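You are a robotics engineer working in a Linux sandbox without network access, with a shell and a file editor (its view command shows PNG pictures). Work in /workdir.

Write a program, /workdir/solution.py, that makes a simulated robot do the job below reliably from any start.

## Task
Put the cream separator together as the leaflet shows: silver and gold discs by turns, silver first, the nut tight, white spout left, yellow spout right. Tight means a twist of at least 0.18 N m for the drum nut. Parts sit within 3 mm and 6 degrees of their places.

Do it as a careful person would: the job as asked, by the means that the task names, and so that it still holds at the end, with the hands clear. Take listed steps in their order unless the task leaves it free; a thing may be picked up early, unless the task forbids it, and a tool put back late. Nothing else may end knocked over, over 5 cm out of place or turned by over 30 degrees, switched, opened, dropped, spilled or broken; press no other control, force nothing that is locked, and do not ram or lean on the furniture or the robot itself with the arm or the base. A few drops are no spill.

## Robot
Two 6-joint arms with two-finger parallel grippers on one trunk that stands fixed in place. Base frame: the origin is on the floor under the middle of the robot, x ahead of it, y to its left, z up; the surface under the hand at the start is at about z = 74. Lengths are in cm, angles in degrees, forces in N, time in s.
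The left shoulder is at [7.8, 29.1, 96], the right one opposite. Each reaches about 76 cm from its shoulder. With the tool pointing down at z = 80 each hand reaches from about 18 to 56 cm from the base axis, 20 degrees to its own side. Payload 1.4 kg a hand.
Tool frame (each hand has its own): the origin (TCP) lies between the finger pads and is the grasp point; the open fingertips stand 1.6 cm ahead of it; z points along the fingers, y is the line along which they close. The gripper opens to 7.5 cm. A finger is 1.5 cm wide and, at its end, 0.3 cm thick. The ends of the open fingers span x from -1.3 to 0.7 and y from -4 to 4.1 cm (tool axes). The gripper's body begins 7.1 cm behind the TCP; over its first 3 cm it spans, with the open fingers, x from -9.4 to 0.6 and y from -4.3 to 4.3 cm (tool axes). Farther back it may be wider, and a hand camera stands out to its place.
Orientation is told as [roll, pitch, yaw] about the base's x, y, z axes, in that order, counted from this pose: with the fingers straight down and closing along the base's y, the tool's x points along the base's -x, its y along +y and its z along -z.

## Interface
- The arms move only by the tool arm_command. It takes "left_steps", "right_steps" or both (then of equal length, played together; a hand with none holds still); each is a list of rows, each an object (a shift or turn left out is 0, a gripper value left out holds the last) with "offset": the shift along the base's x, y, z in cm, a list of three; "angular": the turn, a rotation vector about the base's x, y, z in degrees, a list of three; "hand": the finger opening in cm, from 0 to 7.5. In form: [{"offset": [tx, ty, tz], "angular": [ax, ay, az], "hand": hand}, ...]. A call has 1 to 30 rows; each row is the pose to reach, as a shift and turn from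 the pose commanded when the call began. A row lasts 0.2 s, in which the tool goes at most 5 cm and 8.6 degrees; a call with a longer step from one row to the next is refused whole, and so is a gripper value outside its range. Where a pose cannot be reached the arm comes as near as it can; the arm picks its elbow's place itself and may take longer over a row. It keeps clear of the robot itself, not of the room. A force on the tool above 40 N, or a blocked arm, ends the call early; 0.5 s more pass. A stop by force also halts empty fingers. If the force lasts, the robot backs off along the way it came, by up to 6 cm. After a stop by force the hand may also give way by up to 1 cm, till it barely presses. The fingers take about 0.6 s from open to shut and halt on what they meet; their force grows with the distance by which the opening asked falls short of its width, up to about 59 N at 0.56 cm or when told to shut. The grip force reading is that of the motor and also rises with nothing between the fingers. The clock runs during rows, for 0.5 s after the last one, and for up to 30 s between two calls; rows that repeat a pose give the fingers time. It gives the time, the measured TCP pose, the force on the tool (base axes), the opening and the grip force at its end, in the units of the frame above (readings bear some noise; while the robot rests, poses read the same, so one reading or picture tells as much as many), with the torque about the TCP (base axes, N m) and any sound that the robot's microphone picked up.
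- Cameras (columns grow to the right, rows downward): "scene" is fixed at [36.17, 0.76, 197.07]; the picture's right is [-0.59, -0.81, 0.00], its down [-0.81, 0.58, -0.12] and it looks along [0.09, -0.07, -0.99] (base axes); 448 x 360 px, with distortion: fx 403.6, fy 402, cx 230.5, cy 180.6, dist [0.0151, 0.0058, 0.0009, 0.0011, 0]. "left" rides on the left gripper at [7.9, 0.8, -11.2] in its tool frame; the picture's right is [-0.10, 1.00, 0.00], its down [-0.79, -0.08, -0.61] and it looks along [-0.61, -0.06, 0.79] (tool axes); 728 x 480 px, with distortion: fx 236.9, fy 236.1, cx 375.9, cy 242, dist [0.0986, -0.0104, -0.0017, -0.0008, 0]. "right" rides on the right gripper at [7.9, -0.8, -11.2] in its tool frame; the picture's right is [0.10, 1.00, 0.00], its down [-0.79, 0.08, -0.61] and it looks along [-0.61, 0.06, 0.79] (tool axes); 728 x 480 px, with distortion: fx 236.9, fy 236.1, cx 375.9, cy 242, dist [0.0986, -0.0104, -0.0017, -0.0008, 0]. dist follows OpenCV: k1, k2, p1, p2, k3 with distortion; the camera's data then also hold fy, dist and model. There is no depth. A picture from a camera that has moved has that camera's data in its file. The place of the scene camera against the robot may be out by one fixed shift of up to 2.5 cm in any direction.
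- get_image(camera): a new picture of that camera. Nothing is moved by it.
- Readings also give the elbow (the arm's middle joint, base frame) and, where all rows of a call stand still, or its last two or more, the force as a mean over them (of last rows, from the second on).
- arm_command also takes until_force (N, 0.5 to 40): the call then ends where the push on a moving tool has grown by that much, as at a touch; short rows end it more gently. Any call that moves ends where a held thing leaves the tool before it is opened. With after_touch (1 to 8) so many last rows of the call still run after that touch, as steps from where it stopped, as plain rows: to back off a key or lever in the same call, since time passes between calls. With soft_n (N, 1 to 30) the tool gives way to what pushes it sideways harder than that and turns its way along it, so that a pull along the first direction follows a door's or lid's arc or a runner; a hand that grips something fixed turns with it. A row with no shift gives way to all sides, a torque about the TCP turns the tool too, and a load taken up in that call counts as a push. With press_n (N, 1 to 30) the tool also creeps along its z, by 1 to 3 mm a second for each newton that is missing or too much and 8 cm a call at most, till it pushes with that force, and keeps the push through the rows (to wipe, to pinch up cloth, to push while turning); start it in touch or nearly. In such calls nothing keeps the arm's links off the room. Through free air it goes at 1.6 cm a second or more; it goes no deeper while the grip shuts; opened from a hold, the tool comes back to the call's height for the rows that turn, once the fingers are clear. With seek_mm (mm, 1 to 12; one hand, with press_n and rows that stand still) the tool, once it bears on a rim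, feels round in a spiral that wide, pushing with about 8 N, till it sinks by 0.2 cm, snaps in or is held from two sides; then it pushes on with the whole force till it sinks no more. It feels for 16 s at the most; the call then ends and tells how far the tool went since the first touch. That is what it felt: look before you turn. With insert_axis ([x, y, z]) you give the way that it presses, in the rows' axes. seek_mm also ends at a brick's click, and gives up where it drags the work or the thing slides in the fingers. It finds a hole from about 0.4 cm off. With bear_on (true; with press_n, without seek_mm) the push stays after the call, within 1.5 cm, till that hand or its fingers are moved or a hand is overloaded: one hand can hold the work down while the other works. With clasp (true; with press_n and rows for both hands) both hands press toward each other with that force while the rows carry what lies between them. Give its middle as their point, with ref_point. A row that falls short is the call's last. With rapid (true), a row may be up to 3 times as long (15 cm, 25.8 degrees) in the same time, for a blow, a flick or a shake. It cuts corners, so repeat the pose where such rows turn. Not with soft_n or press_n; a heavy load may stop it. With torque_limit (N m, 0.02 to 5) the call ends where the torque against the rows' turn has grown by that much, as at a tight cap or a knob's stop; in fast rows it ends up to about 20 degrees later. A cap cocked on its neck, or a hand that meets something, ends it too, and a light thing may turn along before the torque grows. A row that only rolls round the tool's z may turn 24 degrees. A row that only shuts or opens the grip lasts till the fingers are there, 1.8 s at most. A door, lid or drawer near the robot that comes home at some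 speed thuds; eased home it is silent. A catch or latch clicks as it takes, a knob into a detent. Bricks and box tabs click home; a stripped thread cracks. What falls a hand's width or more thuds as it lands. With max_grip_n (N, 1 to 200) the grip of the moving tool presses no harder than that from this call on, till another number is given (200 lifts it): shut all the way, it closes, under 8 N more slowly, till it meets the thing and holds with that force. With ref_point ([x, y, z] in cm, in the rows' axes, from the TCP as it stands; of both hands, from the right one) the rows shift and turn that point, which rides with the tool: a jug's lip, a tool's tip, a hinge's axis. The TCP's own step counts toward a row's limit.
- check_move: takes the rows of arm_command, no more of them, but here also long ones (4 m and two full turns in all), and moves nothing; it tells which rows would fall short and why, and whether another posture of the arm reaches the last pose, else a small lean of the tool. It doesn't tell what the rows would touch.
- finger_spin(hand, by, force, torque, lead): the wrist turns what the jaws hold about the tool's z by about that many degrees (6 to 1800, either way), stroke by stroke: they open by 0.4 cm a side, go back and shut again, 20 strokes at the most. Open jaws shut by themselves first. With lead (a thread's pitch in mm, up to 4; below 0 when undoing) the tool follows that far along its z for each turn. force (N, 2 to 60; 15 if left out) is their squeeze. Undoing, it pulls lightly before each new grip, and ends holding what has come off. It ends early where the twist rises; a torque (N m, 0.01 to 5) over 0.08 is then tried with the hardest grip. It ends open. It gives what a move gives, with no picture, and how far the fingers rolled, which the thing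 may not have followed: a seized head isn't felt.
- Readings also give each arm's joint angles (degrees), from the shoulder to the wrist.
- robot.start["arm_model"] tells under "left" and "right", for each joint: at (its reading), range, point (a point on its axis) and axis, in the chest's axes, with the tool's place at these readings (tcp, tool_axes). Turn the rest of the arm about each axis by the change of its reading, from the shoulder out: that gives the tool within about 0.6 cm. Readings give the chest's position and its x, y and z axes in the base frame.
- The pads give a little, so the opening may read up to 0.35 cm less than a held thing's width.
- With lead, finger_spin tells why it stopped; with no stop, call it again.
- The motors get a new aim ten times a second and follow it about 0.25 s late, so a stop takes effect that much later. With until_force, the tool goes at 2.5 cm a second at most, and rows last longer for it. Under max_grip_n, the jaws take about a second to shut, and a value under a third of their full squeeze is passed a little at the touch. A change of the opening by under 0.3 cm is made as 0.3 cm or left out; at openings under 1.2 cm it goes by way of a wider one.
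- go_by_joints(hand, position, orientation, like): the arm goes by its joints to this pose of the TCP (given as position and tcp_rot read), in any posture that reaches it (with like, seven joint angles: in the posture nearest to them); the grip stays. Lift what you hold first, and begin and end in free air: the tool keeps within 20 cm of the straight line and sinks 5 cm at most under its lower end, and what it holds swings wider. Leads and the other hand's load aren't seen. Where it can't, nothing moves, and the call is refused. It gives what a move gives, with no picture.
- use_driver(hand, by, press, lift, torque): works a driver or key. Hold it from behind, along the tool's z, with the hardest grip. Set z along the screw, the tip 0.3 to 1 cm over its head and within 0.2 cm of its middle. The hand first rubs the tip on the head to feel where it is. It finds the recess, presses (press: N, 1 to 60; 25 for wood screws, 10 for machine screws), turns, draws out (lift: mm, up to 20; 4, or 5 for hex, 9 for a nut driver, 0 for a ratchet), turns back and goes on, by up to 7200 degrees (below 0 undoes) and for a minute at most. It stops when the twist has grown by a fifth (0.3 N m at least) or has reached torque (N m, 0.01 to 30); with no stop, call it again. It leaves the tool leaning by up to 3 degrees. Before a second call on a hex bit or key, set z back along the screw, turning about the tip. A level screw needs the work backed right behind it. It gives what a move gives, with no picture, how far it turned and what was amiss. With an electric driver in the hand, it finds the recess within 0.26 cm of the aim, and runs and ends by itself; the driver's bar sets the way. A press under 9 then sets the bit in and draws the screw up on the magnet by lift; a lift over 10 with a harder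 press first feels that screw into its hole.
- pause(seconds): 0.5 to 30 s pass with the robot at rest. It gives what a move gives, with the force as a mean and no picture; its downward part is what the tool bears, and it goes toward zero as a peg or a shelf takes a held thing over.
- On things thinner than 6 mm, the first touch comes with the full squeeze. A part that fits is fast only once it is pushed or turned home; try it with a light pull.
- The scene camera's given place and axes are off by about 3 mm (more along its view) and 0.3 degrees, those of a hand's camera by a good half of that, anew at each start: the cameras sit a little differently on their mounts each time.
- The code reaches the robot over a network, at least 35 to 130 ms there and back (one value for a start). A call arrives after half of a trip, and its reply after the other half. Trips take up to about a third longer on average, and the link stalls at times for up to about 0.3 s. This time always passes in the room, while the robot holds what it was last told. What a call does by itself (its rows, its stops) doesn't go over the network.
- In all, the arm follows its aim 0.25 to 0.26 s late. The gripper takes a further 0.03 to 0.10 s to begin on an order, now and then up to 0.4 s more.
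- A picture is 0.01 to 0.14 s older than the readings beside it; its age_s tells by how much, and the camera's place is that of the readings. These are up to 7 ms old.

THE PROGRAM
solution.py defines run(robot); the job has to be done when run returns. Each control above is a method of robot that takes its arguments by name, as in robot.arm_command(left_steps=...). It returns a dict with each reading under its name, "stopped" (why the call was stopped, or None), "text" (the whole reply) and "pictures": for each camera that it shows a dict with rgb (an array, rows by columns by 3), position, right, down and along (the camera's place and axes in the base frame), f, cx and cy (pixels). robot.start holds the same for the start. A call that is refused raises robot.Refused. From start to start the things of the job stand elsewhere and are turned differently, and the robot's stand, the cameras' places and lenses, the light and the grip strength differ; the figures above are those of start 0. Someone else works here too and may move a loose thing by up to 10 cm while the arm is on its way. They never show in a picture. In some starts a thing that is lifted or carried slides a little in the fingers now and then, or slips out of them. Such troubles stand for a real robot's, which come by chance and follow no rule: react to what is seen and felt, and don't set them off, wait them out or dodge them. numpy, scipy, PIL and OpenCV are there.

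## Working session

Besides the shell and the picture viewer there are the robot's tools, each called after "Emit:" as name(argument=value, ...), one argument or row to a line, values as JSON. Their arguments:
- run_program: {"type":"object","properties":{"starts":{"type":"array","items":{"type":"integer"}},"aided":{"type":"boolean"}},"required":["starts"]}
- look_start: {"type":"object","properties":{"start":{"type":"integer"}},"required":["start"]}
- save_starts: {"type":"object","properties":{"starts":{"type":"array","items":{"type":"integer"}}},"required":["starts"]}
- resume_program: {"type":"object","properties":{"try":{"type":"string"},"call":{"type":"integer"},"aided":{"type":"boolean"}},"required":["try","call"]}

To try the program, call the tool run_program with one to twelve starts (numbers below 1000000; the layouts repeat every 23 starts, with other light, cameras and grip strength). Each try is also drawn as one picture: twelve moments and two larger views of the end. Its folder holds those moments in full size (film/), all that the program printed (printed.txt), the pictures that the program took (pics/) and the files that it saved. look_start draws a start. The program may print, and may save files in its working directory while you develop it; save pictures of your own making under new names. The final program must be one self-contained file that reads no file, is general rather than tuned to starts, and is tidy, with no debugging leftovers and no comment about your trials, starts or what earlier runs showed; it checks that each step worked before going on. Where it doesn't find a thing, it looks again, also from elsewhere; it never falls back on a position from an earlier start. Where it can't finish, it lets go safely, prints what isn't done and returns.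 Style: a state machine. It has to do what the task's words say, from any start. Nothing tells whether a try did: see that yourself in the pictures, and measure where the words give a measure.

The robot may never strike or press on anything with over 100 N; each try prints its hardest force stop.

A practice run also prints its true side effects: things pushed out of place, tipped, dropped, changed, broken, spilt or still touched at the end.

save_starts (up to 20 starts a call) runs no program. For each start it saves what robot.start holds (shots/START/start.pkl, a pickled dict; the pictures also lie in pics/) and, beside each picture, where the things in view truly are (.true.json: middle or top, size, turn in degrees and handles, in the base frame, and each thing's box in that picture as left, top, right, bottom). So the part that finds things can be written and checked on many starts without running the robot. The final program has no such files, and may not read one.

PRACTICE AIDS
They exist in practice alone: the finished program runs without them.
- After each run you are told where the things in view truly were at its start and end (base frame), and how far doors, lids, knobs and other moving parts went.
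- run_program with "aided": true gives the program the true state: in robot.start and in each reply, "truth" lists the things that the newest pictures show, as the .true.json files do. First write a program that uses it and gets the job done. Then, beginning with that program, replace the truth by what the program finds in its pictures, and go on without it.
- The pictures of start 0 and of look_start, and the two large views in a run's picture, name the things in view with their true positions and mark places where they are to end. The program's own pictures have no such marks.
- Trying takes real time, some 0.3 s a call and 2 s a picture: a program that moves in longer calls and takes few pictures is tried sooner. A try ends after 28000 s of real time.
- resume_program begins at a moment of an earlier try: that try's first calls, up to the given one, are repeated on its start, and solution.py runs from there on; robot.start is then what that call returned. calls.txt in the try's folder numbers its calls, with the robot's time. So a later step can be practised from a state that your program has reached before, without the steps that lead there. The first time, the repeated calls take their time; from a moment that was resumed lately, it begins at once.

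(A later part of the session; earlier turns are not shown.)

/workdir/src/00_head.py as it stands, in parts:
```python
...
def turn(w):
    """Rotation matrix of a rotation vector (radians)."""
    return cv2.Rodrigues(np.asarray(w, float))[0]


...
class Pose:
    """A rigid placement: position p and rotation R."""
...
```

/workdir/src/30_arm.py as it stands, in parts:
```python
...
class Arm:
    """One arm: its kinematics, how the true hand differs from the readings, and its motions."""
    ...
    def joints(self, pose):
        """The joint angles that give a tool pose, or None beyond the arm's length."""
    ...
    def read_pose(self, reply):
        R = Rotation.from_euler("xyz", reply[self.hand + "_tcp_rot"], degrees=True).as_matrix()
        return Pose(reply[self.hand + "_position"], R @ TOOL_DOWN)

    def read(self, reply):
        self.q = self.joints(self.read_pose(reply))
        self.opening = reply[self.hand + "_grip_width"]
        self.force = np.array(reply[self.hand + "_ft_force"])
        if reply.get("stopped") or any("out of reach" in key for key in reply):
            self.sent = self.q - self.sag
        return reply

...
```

```bash
cd /workdir; L=runs/014_start0/log.txt; grep -n "miss" $L | head -28 | cut -d: -f2 | cut -c1-130; sed -n '/pick foot/,/pick gold/p' $L | cut -c1-170
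```

```text
55   miss [-0.56 -0.04 -0.13] [ 0.17  1.61 -3.97] F [10.   2.9 -0.4] [-7.83 -1.65  0.  ] 0.56
56   miss [-1.05 -0.02 -0.14] [ 0.22  2.89 -4.59] F [11.2  2.8 -0.8] [-9.61 -1.19  0.  ] 0.53
57   miss [-1.43 -0.22 -0.09] [ 0.45  3.55 -5.59] F [11.3  2.  -2.1] [-12.83  -0.65   0.  ] 0.53
58   miss [-1.41 -0.   -0.13] [ 0.88  3.73 -4.45] F [14.7  2.1  0.2] [-17.14  -0.71   0.  ] 0.47
59   miss [-1.37  0.15 -0.09] [ 1.06  3.61 -3.36] F [18.2 -1.7  2.3] [-20.94  -0.09   0.  ] 0.50
60   miss [-1.42  0.47 -0.12] [ 1.65  3.73 -2.19] F [19.3 -3.7  2. ] [-20.88   1.05   0.  ] 0.50
61   miss [-1.42  0.75 -0.15] [ 2.29  3.83 -0.91] F [19.3 -7.9  3.1] [-20.73   2.77   0.  ] 0.50
62   miss [-1.56  1.14 -0.14] [ 3.04  4.15 -0.15] F [ 18.8 -11.6   4. ] [-20.39   4.81   0.  ] 0.50
63   miss [-1.53  1.56 -0.19] [3.83 3.97 0.95] F [ 18.4 -14.7   3.9] [-19.74   7.13   0.  ] 0.50
64   miss [-0.98  1.47 -0.22] [4.19 2.95 1.87] F [ 14.8 -14.2   3.6] [-18.68   9.59   0.  ] 0.50
65   miss [-0.86  1.7  -0.25] [4.27 2.65 2.14] F [ 17.  -19.2   4.9] [-17.4   11.73   0.  ] 0.50
66   miss [-0.65  1.88 -0.39] [4.81 2.53 2.27] F [ 15.6 -20.1   4.9] [-15.85  13.7    0.  ] 0.50
67   miss [-0.76  1.76 -0.33] [4.79 2.37 2.59] F [ 10.9 -23.5   9.2] [-14.43  14.97   0.  ] 0.50
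68   miss [-0.8   1.72 -0.3 ] [4.77 2.23 2.71] F [ 11.6 -26.1  11.4] [-13.62  15.54   0.  ] 0.50
69   miss [-0.79  1.69 -0.32] [4.72 2.43 2.86] F [ 13.8 -24.6  13.6] [-13.13  15.85   0.  ] 0.50
88   miss [-0.26 -0.29 -0.23] [-0.71  0.82  1.94] F [ 9.2 -3.4 -3.5] [-7.5   2.79  0.  ] 0.53
89   miss [-0.46 -0.37 -0.19] [-0.89  1.83  2.09] F [ 6.8 -1.7 -6.1] [-8.47  1.33  0.  ] 0.53
90   miss [-0.66 -0.43 -0.18] [-1.08  1.92  2.36] F [ 8.9 -0.1 -5.5] [-10.01  -0.35   0.  ] 0.53
91   miss [-0.56 -0.53 -0.2 ] [-1.34  1.77  1.39] F [ 9.7  2.9 -4. ] [-12.09  -2.24   0.  ] 0.53
92   miss [-0.43 -0.62 -0.19] [-1.34  1.32  0.79] F [10.4  4.8 -0.8] [-13.81  -4.43   0.  ] 0.53
93   miss [-0.34 -0.64 -0.17] [-1.56  1.21  0.32] F [10.6  5.9  0.7] [-15.1  -6.9   0. ] 0.53
94   miss [-0.28 -0.6  -0.14] [-1.44  1.29 -0.11] F [11.4  8.2 -0.2] [-16.1   -9.42   0.  ] 0.53
95   miss [-0.39 -0.57 -0.13] [-1.44  1.57  0.26] F [10.3  8.8  1.9] [-16.35 -11.24   0.  ] 0.53
96   miss [-0.45 -0.58 -0.12] [-1.61  1.31  0.49] F [9.6 8.8 1.4] [-16.07 -11.96   0.  ] 0.53
97   miss [-0.51 -0.73 -0.11] [-1.88  1.41  0.95] F [10.6 10.2 -0.4] [-15.86 -12.58   0.  ] 0.53
98   miss [-0.34 -0.72 -0.14] [-2.06  1.05  0.34] F [11.3 12.1 -0.3] [-15.5  -13.26   0.  ] 0.53
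99   miss [-0.27 -0.78 -0.16] [-2.24  1.    0.2 ] F [ 9.7 11.9  1.8] [-14.87 -14.09   0.  ] 0.53
100   miss [-0.26 -0.76 -0.07] [-1.97  0.7   0.01] F [ 3.6 10.9  4.4] [-14.35 -14.46   0.  ] 0.53
214 pick foot left [42.26 14.67 74.84] tilt 15.00
214 STATE pick 1 pic 48
218   seen foot [-0.09 -0.09  0.11] m 0.69 lean 0.8
221   seen foot [-0.04  0.02 -0.05] m 0.68 lean 0.7
222   at grip [-0.06  0.03  0.08] None
223   width 1.55
226   in hand [ 0.01  0.05 -0.11] [-0.13  0.03 -0.09] m 0.69 w 210 [0.02 0.03 0.04 0.39 0.47 0.36]
226 STATE carry 1 pic 51
227 STATE line_up 1 pic 51
228   in hand [ 0.01 -0.   -0.07] [ 0.14 -0.38  0.01] m 0.77 w 210 [0.02 0.02 0.04 0.41 0.43 0.36]
228   stack [-0.12  0.07 -0.14] lean 0.3 m 0.64 w 258 [0.02 0.02 0.04]
228   lined [-0.21  0.18 -0.08] lean 0.52
233   in hand [0.   0.   0.01] [-0.04  0.19 -0.02] m 0.75 w 210 [0.02 0.02 0.04 0.41 0.44 0.36]
233   stack [-0.22 -0.12 -0.16] lean 0.6 m 0.63 w 236 [0.02 0.02 0.04]
233   lined [-0.03  0.18  0.48] lean 0.31
238   in hand [ 0.   -0.    0.01] [ 0.25  0.06 -0.01] m 0.75 w 210 [0.02 0.02 0.04 0.41 0.42 0.36]
238   stack [-0.04 -0.03 -0.03] lean 0.5 m 0.65 w 234 [0.02 0.02 0.04]
238   lined [ 0.12 -0.26 -0.07] lean 0.65
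243   in hand [ 0.    0.   -0.01] [-0.19 -0.04 -0.04] m 0.74 w 210 [0.02 0.02 0.04 0.41 0.44 0.36]
243   stack [ 0.01 -0.02 -0.06] lean 0.4 m 0.65 w 231 [0.02 0.02 0.04]
243   lined [ 0.24 -0.02  0.19] lean 0.40
247 STATE lower 1 pic 55
248   low 11.40 [-0.2   0.04 11.46] [ 2.2 -3.  -3.3]
249   low 11.00 [-0.08  0.15 10.71] [-0.4  0.  -2. ]
250   low 10.60 [-0.13  0.13 10.45] [ 1.8 -2.6 -3.3]
251   low 10.20 [-0.18  0.11 10.25] [ 1.  -1.5  1.4]
252   low 9.80 [-0.11  0.16 10.08] [-0.2 -1.3  9.5]
253   low 9.40 [-0.02  0.23  9.98] [-0.3 -0.8 14.3]
253 lowered foot [-0.02  0.23  9.98] seat 10.00
253 STATE let_go 1 pic 55
256 STATE check 2 pic 55
257   stack [-0.04 -0.05 -0.09] lean 0.4 m 0.57 w 262 [0.02 0.02 0.04]
257 placed foot [-0.09  0.16 10.27] lean 0.3 yaw 90 m 0.73
257 STATE choose 2 pic 56
257 pick silver left [45.45 33.96 76.15] tilt 20.00
257 STATE pick 2 pic 56
260   seen silver [0.14 0.03 0.07] m 0.80 lean 0.2
265   seen silver [-0.07  0.06  0.01] m 0.80 lean 0.2
266   at grip [-0.35 -0.25 -0.19] None
267   width 5.55
270   in hand [0.3  0.03 0.03] [ 0.06  0.78 -0.03] m 0.74 w 107 [0.08 0.02 0.04 0.54 0.73 1.99]
270 STATE carry 2 pic 59
272 STATE line_up 2 pic 59
273   in hand [-0.01  0.03  0.01] [-0.64 -0.06  0.23] m 0.70 w 107 [0.05 0.06 0.05 0.65 0.57 1.99]
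273   stack [-0.01  0.09 -0.22] lean 0.5 m 0.55 w 394 [0.03 0.03 0.04]
273   lined [-0.13  0.   -0.22] lean 1.20
277 STATE lower 2 pic 60
278   low 19.30 [-0.05 -0.2  19.59] [ 1.1 -0.9  0.6]
279   low 18.10 [ 0.02 -0.11 18.09] [0.6 0.2 0.9]
280   low 16.90 [-0.05 -0.09 16.86] [ 0.  -1.1  0.2]
281   low 15.70 [ 0.04  0.01 15.68] [-0.1 -0.2 -0.1]
282   low 14.50 [ 0.08 -0.   14.67] [ 0.1 -0.1  0.8]
283   low 13.30 [-0.06 -0.13 13.48] [-0.5  0.8  1. ]
284   low 12.16 [ 0.07 -0.05 12.36] [-0.2 -0.6 -0.1]
284 lowered silver [ 0.07 -0.05 12.36] seat 10.96
284 STATE let_go 2 pic 60
287 STATE check 3 pic 60
288   stack [-0.04 -0.19 -0.15] lean 0.6 m 0.57 w 442 [0.02 0.02 0.03]
288 placed silver [-0.05  0.1  11.37] lean 3.9 yaw -50 m 0.67
288 STATE choose 3 pic 61
288 pick gold left [36.53 42.52 76.16] tilt 20.00
```

```bash
cd /workdir; export OMP_NUM_THREADS=1; cat > tmp/k5.py <<'E'
exec(open('dev/lib.py').read())
run=sys.argv[1];lo,hi=int(sys.argv[2]),int(sys.argv[3])
d=pickle.load(open('runs/'+run+'/data.pkl','rb'))
class R: start=d['start']
h='left';a=Arm(R,h);cmd=a.read_pose(d['start']);qp=cp=a.q
for i,(n,k,r) in enumerate(d['log']):
    if n=='arm_command' and k.get(h+'_steps'):
        row=k[h+'_steps'][-1];cmd=Pose(cmd.p+row['offset'],turn(np.radians(row['angular']))@cmd.R)
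        q=a.joints(a.read_pose(r));c=a.joints(cmd)
        if lo<=i+1<=hi: print(i+1,len(k[h+'_steps']),'dc',np.degrees(c-cp),'dq',np.degrees(q-qp),'lag',np.degrees(q-c))
        qp,cp=q,c
E
python3 tmp/k5.py 014_start0 19 23;  python3 tmp/k5.py 014_start0 227 247; python3 tmp/k5.py 014_start0 258 284
```

```text
20 1 dc [-0.8  1.2  1.2  2.  -2.  -2. ] dq [-0.75  0.53  1.32  0.45 -0.78 -1.78] lag [ 0.15 -0.25 -0.08 -0.95  0.78  0.74]
21 4 dc [ 1.2 -1.8 -1.8 -3.   3.   3. ] dq [ 1.04 -0.88 -1.93 -1.16  1.7   1.74] lag [-0.02  0.67 -0.21  0.88 -0.52 -0.52]
22 4 dc [-1.2  1.8  1.8  3.  -3.  -3. ] dq [-1.13  0.9   1.8   1.46 -1.88 -1.93] lag [ 0.05 -0.23 -0.21 -0.66  0.6   0.55]
23 23 dc [-80.13 -22.75   3.85  48.17 -11.91  12.05] dq [-80.   -22.52   3.95  48.23 -11.71  11.01] lag [ 0.18  0.   -0.11 -0.6   0.8  -0.49]
227 20 dc [ 28.07  21.97 -55.89  29.27  10.98  41.83] dq [ 28.2   21.44 -55.98  29.83  10.76  41.32] lag [ 0.15 -0.05  0.14  0.03 -0.31 -0.2 ]
229 2 dc [-0.28  0.71 -1.5   1.1  -1.28 -1.08] dq [-0.34  1.03 -2.04  1.31 -0.36 -0.24] lag [ 0.09  0.26 -0.4   0.23  0.61  0.64]
230 2 dc [ 0.13 -1.21  0.55 -2.32 -0.13  1.26] dq [ 0.1  -0.29 -0.41 -0.51 -0.19  0.39] lag [ 0.05  1.19 -1.36  2.04  0.55 -0.24]
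231 2 dc [-0.03 -0.03  0.95 -0.26  1.18 -1.26] dq [-0.03 -1.07  3.23 -1.96  0.22 -0.32] lag [ 0.05  0.15  0.92  0.35 -0.42  0.7 ]
232 2 dc [-0.    1.04 -2.27  3.24 -1.28  1.2 ] dq [ 0.04  1.09 -3.45  2.96 -0.25  0.23] lag [ 0.09  0.2  -0.26  0.07  0.62 -0.26]
234 2 dc [ 0.09 -1.41  2.07 -3.39 -0.13  0.01] dq [-0.1  -1.19  2.7  -2.61 -0.39 -0.01] lag [-0.1   0.41  0.37  0.85  0.35 -0.28]
235 2 dc [ 0.15  1.58 -0.63  2.31  1.39  0.02] dq [0.17 0.7  0.03 0.47 0.5  0.07] lag [-0.08 -0.47  1.03 -0.98 -0.53 -0.23]
236 2 dc [-0.02 -0.02 -0.66  0.29 -1.37 -1.07] dq [ 0.06  0.36 -1.49  1.02 -0.18 -0.33] lag [ 0.   -0.09  0.2  -0.24  0.66  0.52]
237 2 dc [-0.08 -0.9   0.83 -2.28 -0.06  1.34] dq [-0.13 -0.24  0.48 -1.03 -0.35  0.17] lag [-0.04  0.56 -0.15  1.    0.37 -0.66]
239 2 dc [ 0.23 -0.18  0.13  2.01  1.71  0.22] dq [ 0.22 -0.04 -0.64  1.39  0.82  0.51] lag [-0.06  0.7  -0.91  0.38 -0.53 -0.37]
240 2 dc [-0.12 -0.14  0.76 -2.47 -1.36 -1.36] dq [-0.03 -0.22  1.42 -1.7  -0.17 -0.32] lag [ 0.03  0.61 -0.26  1.16  0.66  0.67]
241 2 dc [-0.03  0.99 -0.65  2.32 -0.06  0.03] dq [ 0.02  0.34 -0.52  1.07 -0.25 -0.17] lag [ 0.08 -0.03 -0.12 -0.09  0.47  0.47]
242 2 dc [-0.05 -1.16 -0.13 -1.84  1.32  1.07] dq [-0.12  0.1  -1.1   0.01  0.48  0.27] lag [ 0.01  1.23 -1.09  1.77 -0.37 -0.33]
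244 2 dc [ 0.14 -0.2   0.77 -0.27 -1.44 -1.23] dq [ 0.09 -0.82  1.81 -1.1  -0.5  -0.4 ] lag [-0.04  0.61 -0.05  0.93  0.56  0.5 ]
245 2 dc [-0.02  1.52 -1.04  2.38  1.31  1.31] dq [ 0.06  1.01 -1.04  1.24  0.5   0.45] lag [ 0.04  0.1  -0.04 -0.21 -0.25 -0.36]
246 2 dc [-0.08 -1.29 -0.   -1.95 -1.43 -1.28] dq [-0.05  0.02 -1.58  0.04 -0.57 -0.35] lag [ 0.07  1.41 -1.62  1.79  0.61  0.57]
247 2 dc [-0.03 -0.41  1.58 -0.45  1.38  1.21] dq [-0.03 -0.68  2.13 -0.74  0.48  0.36] lag [ 0.06  1.15 -1.07  1.5  -0.29 -0.28]
258 22 dc [-55.63 -21.71  66.87 -50.79   0.5   -2.29] dq [-55.24 -21.55  66.38 -49.48   0.88  -1.84] lag [ 0.36  0.51 -0.37  0.66  0.52  0.55]
259 2 dc [0. 0. 0. 0. 0. 0.] dq [-0.08 -0.13  0.15 -0.23 -0.07 -0.17] lag [ 0.28  0.37 -0.22  0.43  0.46  0.38]
261 5 dc [-0.36  6.93 -1.16 -4.03 -1.93  1.26] dq [-0.59  6.26 -0.87 -3.84 -1.8   0.47] lag [ 0.05 -0.29  0.07  0.62  0.59 -0.41]
262 2 dc [ 0.38 -1.   -0.44  0.04  2.19 -1.18] dq [ 0.35 -0.26 -0.69 -0.07  1.3  -0.23] lag [ 0.03  0.44 -0.19  0.5  -0.3   0.54]
263 2 dc [-0.11  1.07  0.26  1.54 -1.36  1.19] dq [-0.11  0.55  0.14  0.53 -0.38  0.27] lag [ 0.03 -0.08 -0.31 -0.52  0.68 -0.38]
264 2 dc [ 0.13 -1.28  0.11 -1.96  1.27 -1.22] dq [-0.15 -0.58 -0.09 -0.54  0.13 -0.42] lag [-0.26  0.62 -0.51  0.9  -0.46  0.42]
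266 4 dc [ 0.13  6.06 -0.46 -4.56 -0.5   1.23] dq [ 0.37  5.05  0.24 -4.79 -0.07  0.35] lag [-0.02 -0.38  0.19  0.67 -0.03 -0.47]
267 2 dc [0. 0. 0. 0. 0. 0.] dq [ 0.02  0.24 -0.43 -0.31 -0.    0.31] lag [ 0.   -0.14 -0.24  0.36 -0.03 -0.16]
268 4 dc [ 0.22 -4.71 -1.19  6.43 -0.14 -0.04] dq [ 0.34 -4.37 -0.79  5.26  0.01  0.03] lag [ 0.11  0.2   0.16 -0.81  0.11 -0.08]
269 3 dc [-0.   -0.82  0.48  0.44 -0.   -0.  ] dq [-0.06 -0.62  0.08  0.54 -0.02 -0.06] lag [ 0.06  0.4  -0.23 -0.7   0.1  -0.14]
271 30 dc [ 55.77  14.49 -59.72  45.8    1.96   3.83] dq [ 55.63  14.49 -60.45  46.54   1.41   3.53] lag [-0.09  0.4  -0.96  0.03 -0.45 -0.44]
272 1 dc [0. 0. 0. 0. 0. 0.] dq [-0.01  0.02 -0.04  0.02 -0.   -0.01] lag [-0.09  0.42 -1.    0.05 -0.45 -0.45]
274 2 dc [-0.59 -1.48  0.62 -1.47 -2.35 -1.27] dq [-0.57 -1.47  1.23 -0.83 -1.41 -0.46] lag [-0.07  0.44 -0.39  0.69  0.49  0.36]
275 2 dc [ 0.11  1.79 -0.61  1.7   1.3   1.12] dq [ 0.09  1.58 -1.    1.03  0.26  0.39] lag [-0.1   0.23 -0.79  0.02 -0.55 -0.37]
276 2 dc [-0.11 -1.59  0.4  -2.42 -1.21 -1.41] dq [ 0.06 -1.75  1.45 -1.9  -0.22 -0.35] lag [0.08 0.07 0.26 0.54 0.45 0.69]
277 2 dc [-0.11  1.96 -1.05  2.57  1.25  0.01] dq [-0.2   2.15 -1.98  1.94  0.22 -0.26] lag [-0.01  0.25 -0.66 -0.09 -0.58  0.42]
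278 2 dc [ 0.17 -2.5   4.56 -5.58 -1.21  1.08] dq [ 0.28 -2.28  5.24 -4.86 -0.14  0.24] lag [ 0.09  0.47  0.02  0.62  0.49 -0.42]
279 3 dc [-0.06  0.62  3.21 -2.93  1.13  0.01] dq [-0.04 -0.    3.35 -3.03  0.28  0.25] lag [ 0.11 -0.15  0.15  0.52 -0.36 -0.18]
280 3 dc [ 0.01 -0.09  2.88 -2.79 -1.12 -1.06] dq [ 0.01 -0.11  2.96 -2.76 -0.2  -0.27] lag [ 0.11 -0.17  0.23  0.55  0.56  0.61]
281 3 dc [ 0.01  0.08  2.59 -2.67  0.57  1.08] dq [-0.14 -0.07  2.84 -2.87  0.03  0.06] lag [-0.04 -0.32  0.48  0.35  0.02 -0.41]
282 3 dc [ 0.04  0.23  2.34 -2.57  0.    0.01] dq [-0.02  0.53  1.34 -1.67  0.02  0.08] lag [-0.1  -0.02 -0.52  1.25  0.03 -0.34]
283 3 dc [ 0.04  0.36  2.12 -2.48 -0.56 -0.53] dq [ 0.22  0.27  2.28 -2.65 -0.02 -0.07] lag [ 0.08 -0.11 -0.36  1.08  0.57  0.11]
284 3 dc [-0.06  0.46  1.82 -2.29  0.57  0.54] dq [-0.15  0.29  2.11 -2.6   0.06  0.13] lag [-0.02 -0.28 -0.07  0.77  0.06 -0.3 ]
```

```bash
cd /workdir; ls; wc -l src/*.py dev/*; cat dev/mk.sh; cat src/00_head.py src/20_parts.py
```

```text
__pycache__
dev
old
pics
runs
shots
solution.py
src
start0
tmp
   109 src/00_head.py
   359 src/10_vision.py
   104 src/20_parts.py
   235 src/30_arm.py
   201 src/40_survey.py
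   204 src/50_plan.py
   320 src/60_job.py
   133 dev/ba.py
    32 dev/bot2.py
    21 dev/crop.py
    12 dev/e1.py
    20 dev/e2.py
    18 dev/e3.py
    17 dev/e4.py
    23 dev/e5.py
    37 dev/explib.py
    33 dev/kin.py
     2 dev/last.sh
   100 dev/lib.py
     3 dev/mk.sh
    16 dev/mont.py
    16 dev/pic.py
    66 dev/rec.py
    14 dev/s1.py
  2095 total
#!/bin/bash
# mk.sh 'python lines'
cat /workdir/src/*.py /workdir/dev/rec.py > /workdir/solution.py; echo "$1" >> /workdir/solution.py; python3 -m py_compile /workdir/solution.py
"""Assembles the cream separator: a state machine over look, pick, place and check steps."""
import copy
import itertools
from collections import namedtuple
from functools import cached_property

import cv2
import numpy as np
from scipy.ndimage import map_coordinates
from scipy.spatial.transform import Rotation

UP = np.array([0.0, 0.0, 1.0])
TOOL_DOWN = np.diag([-1.0, 1.0, -1.0])


class Trouble(Exception):
    """A step did not go as planned."""


# ---------------------------------------------------------------- geometry

def unit(v):
    return v / np.linalg.norm(v, axis=-1, keepdims=True)


def cross(a, b):
    return np.array([a[1] * b[2] - a[2] * b[1], a[2] * b[0] - a[0] * b[2], a[0] * b[1] - a[1] * b[0]])


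def turn(w):
    """Rotation matrix of a rotation vector (radians)."""
    return cv2.Rodrigues(np.asarray(w, float))[0]


def turn_vector(R):
    return Rotation.from_matrix(R).as_rotvec()


def squared_up(axes):
    """The rotation matrix whose columns come nearest to three axes."""
    u, _, v = np.linalg.svd(np.array(axes, float).T)
    return u @ v


def spin(degrees):
    return turn(UP * np.radians(degrees))


def turn_onto(a, b):
    """The shortest rotation that takes direction a to direction b."""
    w = cross(a, b)
    s = np.linalg.norm(w)
    return np.eye(3) if s < 1e-9 else turn(w / s * np.arctan2(s, a @ b))


def heading(v):
    return np.degrees(np.arctan2(v[1], v[0]))


def level(degrees):
    return np.array([np.cos(np.radians(degrees)), np.sin(np.radians(degrees)), 0.0])


def wrap(degrees, period=360.0):
    return (degrees + period / 2) % period - period / 2


def angle_between(a, b):
    return np.degrees(np.arctan2(np.linalg.norm(cross(a, b)), a @ b))


def tool_axes(azimuth, tilt, roll=0.0):
    """The tool leaning from straight down toward an azimuth, then rolled about the fingers."""
    return Rotation.from_euler("zyz", [roll, -tilt, azimuth], degrees=True).as_matrix() @ TOOL_DOWN


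class Pose:
    """A rigid placement: position p and rotation R."""

    def __init__(self, p=(0, 0, 0), R=None):
        self.p = np.array(p, float)
        self.R = np.eye(3) if R is None else np.array(R, float)

    def __mul__(self, other):
        return Pose(self.p + self.R @ other.p, self.R @ other.R)

    def __call__(self, points):
        return np.asarray(points, float) @ self.R.T + self.p

    def inverse(self):
        return Pose(-self.R.T @ self.p, self.R.T)

    def shifted(self, d):
        return Pose(self.p + np.asarray(d, float), self.R)

    def turned(self, R, about):
        return Pose(about + R @ (self.p - about), R @ self.R)

    def toward(self, other, share):
        w = turn_vector(other.R @ self.R.T)
        return Pose(self.p + share * (other.p - self.p), turn(share * w) @ self.R)

    @property
    def axis(self):
        return self.R[:, 2]

    @property
    def yaw(self):
        return heading(self.R[:, 0])


# ---------------------------------------------------------------- the parts

TABLE, TRAY = 74.0, 74.8
WORK_AREA = ((20.0, 82.0), (-72.0, 62.0))

# Colours are ranges of log(red / green), log(blue / green) and log(brightness).
SILVER = ((-0.25, 0.14), (-0.22, 0.25), (-0.9, 2))
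STEEL = ((-0.25, 0.17), (-0.27, 0.25), (-1.7, 2))
GOLD = ((0.0, 0.55), (-9, -0.7), (-2, 2))
BRASS = ((0.0, 0.55), (-9, -0.62), (-1.6, 2))
BLUE = ((-9, -0.25), (0.2, 9), (-2.2, 2))
GREEN = ((-9, -0.12), (-0.9, 0.05), (-2.2, 2))
RED = ((0.6, 9), (-9, 0.2), (-1.4, 2))
MAROON = ((0.5, 9), (-9, 0.2), (-3.5, -0.7))
BLACK = ((-0.5, 0.4), (-1.2, 0.5), (-9, -1.9))


def spout(top):
    """The lines and the rod of a level trough that points along x."""
    lines = [((5.9, y, top), (13.4, y, top), 1.0) for y in (-1.1, -0.85, 0.85, 1.1)]
    lines += [((5.9, y, top - 1.6), (13.4, y, top - 1.6), 0.3) for y in (-1.1, 1.1)]
    return dict(lines=lines, rods=[((7.0, 0, top - 0.8), (12.8, 0, top - 0.8), 1.3, 0)])


def label_lines():
    """The border of the label on the stand, which faces away from the crank."""
    low, high = ([r * level(180 + a) + z * UP for a in np.linspace(-34.5, 34.5, 7)] for r, z in ((5.17, 3.85), (4.91, 6.45)))
    border = low + high[::-1] + low[:1]
    return [(a, b, 2.0 if a[2] != b[2] else 0.5) for a, b in zip(border, border[1:])]


def foot_marks():
    return [(spin(a) @ (2.55, y, 0.97), spin(a) @ (3.35, y, 0.97), 2.0) for a in (0, 90, 180, 270) for y in (-0.1, 0.1)]


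DISC = [(0.85, 1.5, 0), (1.2, 1.5, 0), (2.6, 0, 0), (2.81, 0, .5), (2.81, 0.2, 1), (1.28, 1.7, 1), (0.85, 1.7, 1)]
SHAPES = {
    "stand": Shape([(0, 0, 0), (7.6, 0, 1), (7.6, 1.0, .5), (7.05, 1.5, .5), (5.35, 1.5, .2), (4.7, 8.0, .1), (5.5, 9.4, .3),
                    (5.5, 11.5, .7), (5.3, 11.8, .3), (5.07, 11.8, 1), (5.07, 10.0, .2), (0, 10.0, 0)], MAROON, label_lines(),
                   [((4.9, 0, 6), (8.4, 0, 6), 0.55, 1), ((8.6, 0, 6), (8.6, -6.3, 6), 0.55, 0.5),
                    ((9.0, -6.3, 6), (13.4, -6.3, 6), 0.8, 1)]),
    "foot": Shape([(0, 0, 0), (3.42, 0, .5), (3.42, 0.96, 1), (2.46, 0.96, .7), (1.26, 2.08, .5), (0.8, 2.08, .3),
                   (0.8, 7.95, .5), (0.6, 8.15, 0), (0.6, 9.5, .3), (0.48, 9.7, 1), (0, 9.7, 0)], STEEL, foot_marks(), period=90.0),
    "silver": Shape(DISC, SILVER),
    "gold": Shape(DISC, GOLD),
    "neck": Shape([(0.85, 1.5, 0), (1.2, 1.5, 0), (2.6, 0, 0), (2.85, 0, .5), (2.85, 0.15, 1), (1.3, 1.57, .3),
                   (1.3, 2.8, 1), (0.85, 2.8, 1)], BLUE),
    "hood": Shape([(0.84, 6.2, 0), (3.05, 4.3, 0), (3.05, 0, 0), (3.31, 0, .5), (3.31, 4.47, 1), (1.8, 6.04, .5),
                   (1.8, 7.2, 1), (0.84, 7.2, 1)], STEEL),
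    "nut": Shape([(0.6, 0, 0), (1.5, 0, .5), (1.5, 1.4, 1), (0.6, 1.4, 1)], BRASS),
    "white": Shape([(3.55, 0.75, .7), (5.55, 0.75, 0), (5.55, 0, 0), (5.88, 0.3, 1), (5.88, 5.3, .7), (5.7, 5.6, .5),
                    (5.5, 5.25, 1), (5.5, 1.0, .3), (3.95, 1.0, 0), (3.95, 2.45, .7), (3.76, 2.66, .3), (3.56, 2.41, .7)],
                   SILVER, **spout(2.3)),
    "yellow": Shape([(2.4, 0.6, .7), (5.1, 0.6, 0), (5.1, 0, 0), (5.45, 0, 0), (5.45, 0.55, 0), (5.87, 0.55, 1), (5.87, 4.45, .7),
                     (5.67, 4.65, .5), (5.51, 4.37, 1), (5.51, 0.9, .3), (2.4, 0.9, 1)], GOLD, **spout(2.4)),
    "chamber": Shape([(0, 0.7, 0), (5.1, 0.7, 0), (5.1, 0, 0), (5.45, 0, 0), (5.45, 0.75, 0), (5.85, 0.75, 1), (5.85, 3.97, 1),
                      (5.52, 3.97, 1), (5.52, 1.1, .3), (3.15, 1.1, .2), (3.15, 1.79, .7), (2.91, 1.79, .7), (2.91, 1.1, .3),
                      (0, 1.1, 0)], GREEN),
    "float": Shape([(0, 0, 0), (2.64, 0, 1), (2.64, 1.0, .7), (2.44, 1.26, .5), (0.8, 1.26, .2), (0.8, 2.45, .4),
                    (0.66, 2.74, .5), (0, 2.74, 0)], RED),
    "bowl": Shape([(0.65, 0.6, 0), (5.1, 0.6, 0), (5.1, 0, 0), (5.45, 0, .3), (5.45, 0.9, .3), (8.1, 4.0, .7), (8.1, 8.7, 1),
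                   (7.85, 8.7, 1), (7.85, 4.1, .5), (5.2, 1.2, .3), (1.2, 1.2, 0), (1.2, 3.6, 1), (0.65, 3.6, 1)], STEEL),
    "plug": Shape([(0, 0, 0), (0.59, 0, 0), (0.59, 8.57, 0), (1.2, 8.57, 1), (1.2, 10.35, .5), (1.0, 10.5, .7), (0, 10.5, 0)], BLACK),
}
COUNTS = dict.fromkeys(SHAPES, 1) | {"silver": 5, "gold": 4}
REST = dict.fromkeys(SHAPES, TRAY) | {"stand": TABLE, "silver": TRAY + 1.3, "gold": TRAY + 1.3}
PEG = Shape([(0, -1.3, 0), (0.8, -1.3, 0), (0.8, 1.6, 0), (0, 1.6, 0)])
HOLDERS = {"silver": PEG, "gold": PEG, "plug": Shape([(0, -0.3, 0), (1.4, -0.3, 0), (1.4, 1.8, 0), (0, 1.8, 0)])}

# How a part is pinched: the pinch's distance from the axis, the height of the fingertips, the height at which the
# fingers are centred on it, the width between the pads, the opening on the way there, and the squeeze.
Pinch = namedtuple("Pinch", "offset tip level width opening force")
PINCHES = {
    "stand": Pinch(5.29, 10.15, 11.7, 0.45, 3.0, 200),
    "foot": Pinch(0, 5.0, 6.5, 1.6, 4.5, 200),
    "silver": Pinch(0, -0.7, 0.1, 5.6, 7.5, 25),
    "gold": Pinch(0, -0.7, 0.1, 5.6, 7.5, 25),
    "neck": Pinch(0, 1.7, 2.5, 2.6, 5.0, 30),
    "hood": Pinch(0, 1.8, 3.2, 6.6, 7.5, 40),
    "nut": Pinch(0, 0.3, 1.0, 3.0, 5.0, 40),
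    "white": Pinch(5.69, 3.3, 5.3, 0.4, 2.4, 200),
    "yellow": Pinch(5.69, 2.4, 4.4, 0.4, 2.6, 200),
    "chamber": Pinch(5.69, 1.9, 3.9, 0.35, 2.6, 200),
    "float": Pinch(0, 1.5, 2.2, 1.6, 4.0, 30),
    "bowl": Pinch(7.98, 5.8, 8.4, 0.25, 3.0, 200),
    "plug": Pinch(0, 8.5, 9.6, 2.4, 5.0, 40),
}

# The leaflet's steps. Heights are over the table: where the part sits, below which it is threaded on or in, and how far
# over its seat it is let go. The turn is from the crank's direction; the bases are the parts that it is lined up with.
Step = namedtuple("Step", "kind seat entry drop turn bases")
STEPS = [Step("foot", 10.0, 11.8, 0, 0, ("stand",))]
STEPS += [Step(("silver", "gold")[i % 2], 10.96 + 0.35 * i, 19.7, 1.2, None, ("stand", "foot")) for i in range(9)]
STEPS += [Step("neck", 14.1, 19.7, 0, None, ("stand", "foot")),
          Step("hood", 10.96, 19.7, 0, None, ("stand", "foot", "neck")),
          Step("nut", 19.4, 19.7, 0, None, ("hood", "foot")),
          Step("white", 11.05, 19.7, 0, 90, ("stand", "hood", "nut")),
          Step("yellow", 15.7, 19.7, 0, -90, ("white",)),
          Step("chamber", 19.6, 20.35, 0, None, ("yellow",)),
          Step("float", 20.7, 23.6, 0, None, ("chamber",)),
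          Step("bowl", 22.7, 23.6, 0, None, ("chamber",)),
          Step("plug", 23.3, 26.3, 0, None, ("bowl",))]
```

```bash
cd /workdir; cat src/30_arm.py
```

```text
# ---------------------------------------------------------------- the arms

STIFFNESS = np.degrees([5, 5, 5, 0.5, 0.27, 0.17])    # N m per radian
MARGINS = np.radians([[5, 5], [5, 5], [20, 5], [3, 3], [12, 12], [4, 4]])
FINGER_LINES = [[(0.49, 4.12, 1.53), (0.54, 4.53, -1.02), (0.54, 5.69, -3.82)],
                [(-0.56, 3.81, 1.63), (-2.17, 3.89, 0.24), (-3.76, 4.06, -1.12)]]
FINGERS = Shape([(0, 0, 0), (0.01, 0, 0), (0, 0.01, 0)], lines=[
    (np.multiply(a, (1, side, 1)), np.multiply(b, (1, side, 1)), 1.0)
    for line in FINGER_LINES for a, b in zip(line, line[1:]) for side in (-1, 1)])
# Balls (x, z, radius) that make up a finger, and (x, y, z, radius) for the rest of the hand, in tool axes.
FINGER_BALLS = np.array([(0.55, 1.45, .15), (-0.3, 1.45, .15), (0.5, 0.5, .25), (-1.3, 0.5, .25), (0.3, -0.7, .4), (-1.3, -0.7, .4),
                         (-2.7, -0.8, .4), (0, -2.2, .65), (-2, -2.2, .65), (-4.1, -2.3, .65), (-0.3, -4, 1), (-2.4, -4, 1),
                         (-4.5, -4, 1), (-6.6, -4.3, 1), (-0.5, -6, 1.2), (-3, -6, 1.2), (-5.6, -6, 1.2), (-8.4, -5.4, 1.2)])
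HAND_BALLS = np.array([(x, y, -8.6, 1.7) for x in (-1, -4.4, -7.8) for y in (-3.3, 0, 3.3)]
                      + [(-4.4, 0, -12, 3.3), (-4.4, 0, -16.7, 3.6), (1.5, 0, -12.2, 0.9), (4, 0, -12.2, 0.9),
                         (6.2, 0, -12.2, 1.1), (8.6, 0, -12.1, 2.3)])


def placed(balls, pose):
    return np.c_[pose(balls[:, :3]), balls[:, 3]]


def turn_between(a, b, axis):
    """The angle about an axis from one vector to another."""
    return np.arctan2(axis @ cross(a, b), a @ b - (a @ axis) * (b @ axis))


class Arm:
    """One arm: its kinematics, how the true hand differs from the readings, and its motions."""

    def __init__(self, robot, hand):
        self.robot, self.hand = robot, hand
        self.side = 1 if hand == "left" else -1
        start, model = robot.start, robot.start["arm_model"][hand]
        chest = Pose(start["chest position"], squared_up(start["chest axes"]))
        used = [i for i, (low, high) in enumerate(model["range"]) if high > low]
        self.home = np.radians(model["at"])[used]
        self.limits = np.radians(model["range"])[used] + MARGINS * [1, -1]
        self.points = chest(np.array(model["point"])[used])
        self.axes = unit(np.array(model["axis"])[used]) @ chest.R.T
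        self.home_tool = chest * Pose(model["tcp"], squared_up(model["tool_axes"]))
        self.wrist = self.points[5] + self.axes[5] * ((self.points[4] - self.points[5]) @ self.axes[5])
        self.offsets, self.flex, self.shift = np.zeros(6), np.zeros(6), np.zeros(3)
        self.q = self.sent = self.joints(self.read_pose(start))
        self.sag, self.play = np.zeros(6), np.radians([0.1, 0.25, 0.2, 0.55, 0.45, 0.6])
        self.opening, self.force = start[hand + "_grip_width"], np.zeros(3)
        self.lens = View(start["pictures"][hand], hand, 7.5)
        self.mount = self.read_pose(start).inverse() * self.lens.pose
        self.lens.pose = Pose()
        self.load = self.hold = None    # the thing in the hand, and its pose in tool axes

    # ---- kinematics

    def chain(self, q):
        """The tool's pose, and each joint's point and axis, at some joint angles."""
        moved, points, axes = Pose(), [], []
        for point, axis, angle in zip(self.points, self.axes, q - self.home):
            points.append(moved(point))
            axes.append(moved.R @ axis)
            R = turn(axis * angle)
            moved = moved * Pose(point - R @ point, R)
        return moved * self.home_tool, np.array(points), np.array(axes)

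    def joints(self, pose):
        """The joint angles that give a tool pose, or None beyond the arm's length."""
        (p1, p2, p3, p4, _, _), (a1, a2, _, _, a5, a6) = self.points, self.axes
        motion = pose * self.home_tool.inverse()
        d1 = turn_between(self.wrist - p1, motion(self.wrist) - p1, a1)
        back = turn(-a1 * d1)
        R = back @ motion.R
        sense = np.sign(a2 @ cross(a5, a6))
        d5 = np.arcsin(np.clip(sense * a2 @ R @ a6, -1, 1)) - np.arcsin(sense * a2 @ a6)
        pitch = turn_between(turn(a5 * d5) @ a6, R @ a6, a2)
        d6 = turn_between(a5, (turn(a2 * pitch) @ turn(a5 * d5)).T @ R @ a5, a6)
        reach = back @ (motion(self.wrist) - p1) + p1 - turn(a2 * pitch) @ (self.wrist - p4) - p2
        upper, fore = p3 - p2, p4 - p3
        bend = (reach @ reach - upper @ upper - fore @ fore) / (2 * np.sqrt((upper @ upper) * (fore @ fore)))
        if abs(bend) > 1:
            return None
        bent = turn_between(upper, fore, a2)
        d3 = np.sign(bent) * np.arccos(bend) - bent
        d2 = turn_between(upper + turn(a2 * d3) @ fore, reach, a2)
        return wrap(self.home + [d1, d2, d3, pitch - d2 - d3, d5, d6], 2 * np.pi)

    def weight_torques(self, q):
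        """About how hard the arm's own weight turns each joint (N m)."""
        tool, points, axes = self.chain(q)
        masses = ((1, 10, (points[1] + points[2]) / 2), (2, 8, (points[2] + points[3]) / 2), (3, 5, points[4]),
                  (5, 8, tool((-4.4, 0, -9))))
        return sum((np.arange(6) <= last) * np.cross(points - centre, axes)[:, 2] * -weight / 100 for last, weight, centre in masses)

    def true_chain(self, q):
        """The same as it truly lies at some readings."""
        tool, points, axes = self.chain(q + self.offsets + self.flex * self.weight_torques(q))
        return tool.shifted(self.shift), points + self.shift, axes

    def pose_at(self, q):
        return self.true_chain(q)[0]

    @property
    def pose(self):
        return self.pose_at(self.q)

    def solve(self, pose, slack=0.0):
        """The readings at which the tool truly has a pose, or None if it can't get there."""
        true = self.joints(pose.shifted(-self.shift))
        if true is None:
            return None
        q = true - self.offsets
        q = q - self.flex * self.weight_torques(q)
        return q if self.room(q) > -slack else None

    def room(self, q):
        """Degrees to the nearest joint limit."""
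        return np.degrees(min((q - self.limits[:, 0]).min(), (self.limits[:, 1] - q).min()))

    def outward(self, point):
        return heading(np.asarray(point) - self.points[0])

    def balls(self, q, opening=None, loaded=True):
        """Centres and radii of balls that cover the fingers, the hand, the forearm and the load."""
        tool, points, _ = self.true_chain(q)
        x, z, r = FINGER_BALLS.T
        half = (self.opening if opening is None else opening) / 2
        hand = [np.c_[x, side * (half + r), z, r] for side in (-1, 1)] + [HAND_BALLS + [0, 0, 0, 0.5]]
        if loaded and self.load:
            hand.append(placed(self.load.shape.balls, self.hold))
        links = np.vstack([np.linspace(points[2], points[3], 5), points[4]])
        return np.vstack([placed(np.vstack(hand), tool), np.c_[links, np.full(6, 4.0)]])

    # ---- motion

    def read_pose(self, reply):
        R = Rotation.from_euler("xyz", reply[self.hand + "_tcp_rot"], degrees=True).as_matrix()
        return Pose(reply[self.hand + "_position"], R @ TOOL_DOWN)

    def read(self, reply):
        self.q = self.joints(self.read_pose(reply))
        self.opening = reply[self.hand + "_grip_width"]
        self.force = np.array(reply[self.hand + "_ft_force"])
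        if reply.get("stopped") or any("out of reach" in key for key in reply):
            self.sent = self.q - self.sag
        return reply

    def send(self, path, opening=None, hold=0, **options):
        """Plays a path of commanded joint angles. Returns why it was stopped, or None."""
        path = list(path) + [path[-1]] * hold
        for first in range(0, len(path), 30):
            origin, rows = self.chain(self.sent)[0], []
            for q in path[first:first + 30]:
                pose = self.chain(q)[0]
                rows.append({"offset": (pose.p - origin.p).tolist(), "angular": np.degrees(turn_vector(pose.R @ origin.R.T)).tolist()})
                if opening is not None:
                    rows[-1]["hand"] = float(opening)
            reply = self.robot.arm_command(**{self.hand + "_steps": rows}, **options)
            self.sent = path[first:first + 30][-1]
            if self.read(reply).get("stopped"):
                return reply["stopped"]
        return None

    def steps(self, a, b, stride):
        """Joint angles from a (left out) to b, so close that the tool goes a stride (cm) at most in each step."""
        poses = [self.chain(q)[0] for q in np.linspace(a, b, 2 + int(abs(b - a).max() / 0.15))]
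        longest = max(max(np.linalg.norm(p.p - o.p), np.degrees(np.linalg.norm(turn_vector(p.R @ o.R.T))) / 2)
                      for p, o in zip(poses, poses[1:]))
        return list(np.linspace(a, b, int(np.ceil((len(poses) - 1) * longest / stride + 1e-6)) + 1)[1:])

    def follow(self, goals, stride=3.0, touching=False, pull=np.zeros(6), **options):
        """Goes through some readings. The commands lead by each joint's sag and friction, and by its give under a pull
        (N and N cm). While the hand touches something, the sag is not learnt anew."""
        path, at, lead, sense = [self.sent], self.q, self.sent - self.q, 0
        for goal in goals:
            sense = np.sign(goal - at) * (abs(goal - at) > np.radians(0.04))
            lead = np.where((sense != 0) | touching, self.play * sense - self.sag, lead)
            tool, points, axes = self.chain(goal)
            give = np.c_[np.cross(axes, tool.p - points), axes] @ pull / 100 / STIFFNESS
            for q in self.steps(at, goal, stride):
                path += self.steps(path[-1], q + lead + give, 4.0)
            before, at = at, goal
        stopped = self.send(path[1:], **options)
        if not (touching or stopped):
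            lag, moved = self.q - self.sent, (self.q - before) * sense > np.radians(0.05)
            self.sag = np.where(moved, lag + self.play * sense, np.clip(self.sag, lag - self.play, lag + self.play))
        return stopped

    def line(self, pose, start=None):
        """Readings along the straight way to a pose."""
        start = start or self.pose
        size = max(np.linalg.norm(pose.p - start.p) / 2.5, np.degrees(np.linalg.norm(turn_vector(pose.R @ start.R.T))) / 8)
        goals = [self.solve(start.toward(pose, share), 2.5) for share in np.linspace(0, 1, int(size) + 2)[1:]]
        if any(q is None for q in goals):
            raise Trouble(f"the {self.hand} arm can't reach {np.round(pose.p, 1)}")
        return goals

    def glide(self, pose, stride=1.0, **options):
        return self.follow(self.line(pose), stride, **options)

    def settle(self, pose, tolerance=0.06, point=(0, 0, 0)):
        """Goes to a pose in free air, and again until a point in tool axes has got there."""
        for _ in range(4):
            stopped = self.glide(pose, hold=1)
            if stopped:
                raise Trouble(f"the {self.hand} arm was stopped: {stopped}")
            if np.linalg.norm(self.pose(point) - pose(point)) < tolerance:
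                return

    def feel_friction(self):
        """Measures how far each joint stays behind its command, by creeping to and fro."""
        lags, swing = [], np.radians([0.8, -1.2, -1.2, -2, 2, 2])
        self.send([self.sent - swing])
        for way in (1, -1):
            self.send(np.linspace(self.sent, self.sent + way * swing * 1.5, 4)[1:], hold=1)
            lags.append(self.q - self.sent)
        self.play, self.sag = abs(lags[1] - lags[0]) / 2, (lags[0] + lags[1]) / 2

    def grip(self, opening, force=200):
        self.send([self.sent], opening, hold=1, max_grip_n=force)

    def look(self):
        """A picture, with the camera placed as well as the arm knows it."""
        view = View(self.robot.get_image(camera=self.hand)["pictures"][self.hand], self.hand, self.opening)
        view.arm, view.q, view.pose = self, self.q, self.pose * self.mount
        return view

    def find_fingers(self, views):
        """Sets the camera's place on the hand from the open fingers in some pictures."""
        blend = copy.copy(views[0])
        blend.tone = np.percentile([np.minimum(v.tone, 0.6) for v in views], 70, axis=0).astype(np.float32)
        blend.free, blend.pose = np.ones_like(blend.free), self.mount
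        fit = Fit(blend, [(FINGERS, Pose())], Pose(), spread(0.25, 0.25, 0.05, 0.05), turned=True, blurs=(4, 3, 2, 1.3, 1, 1))
        if fit.match > 0.5:
            self.mount = fit.pose.inverse() * self.mount
        return fit
```

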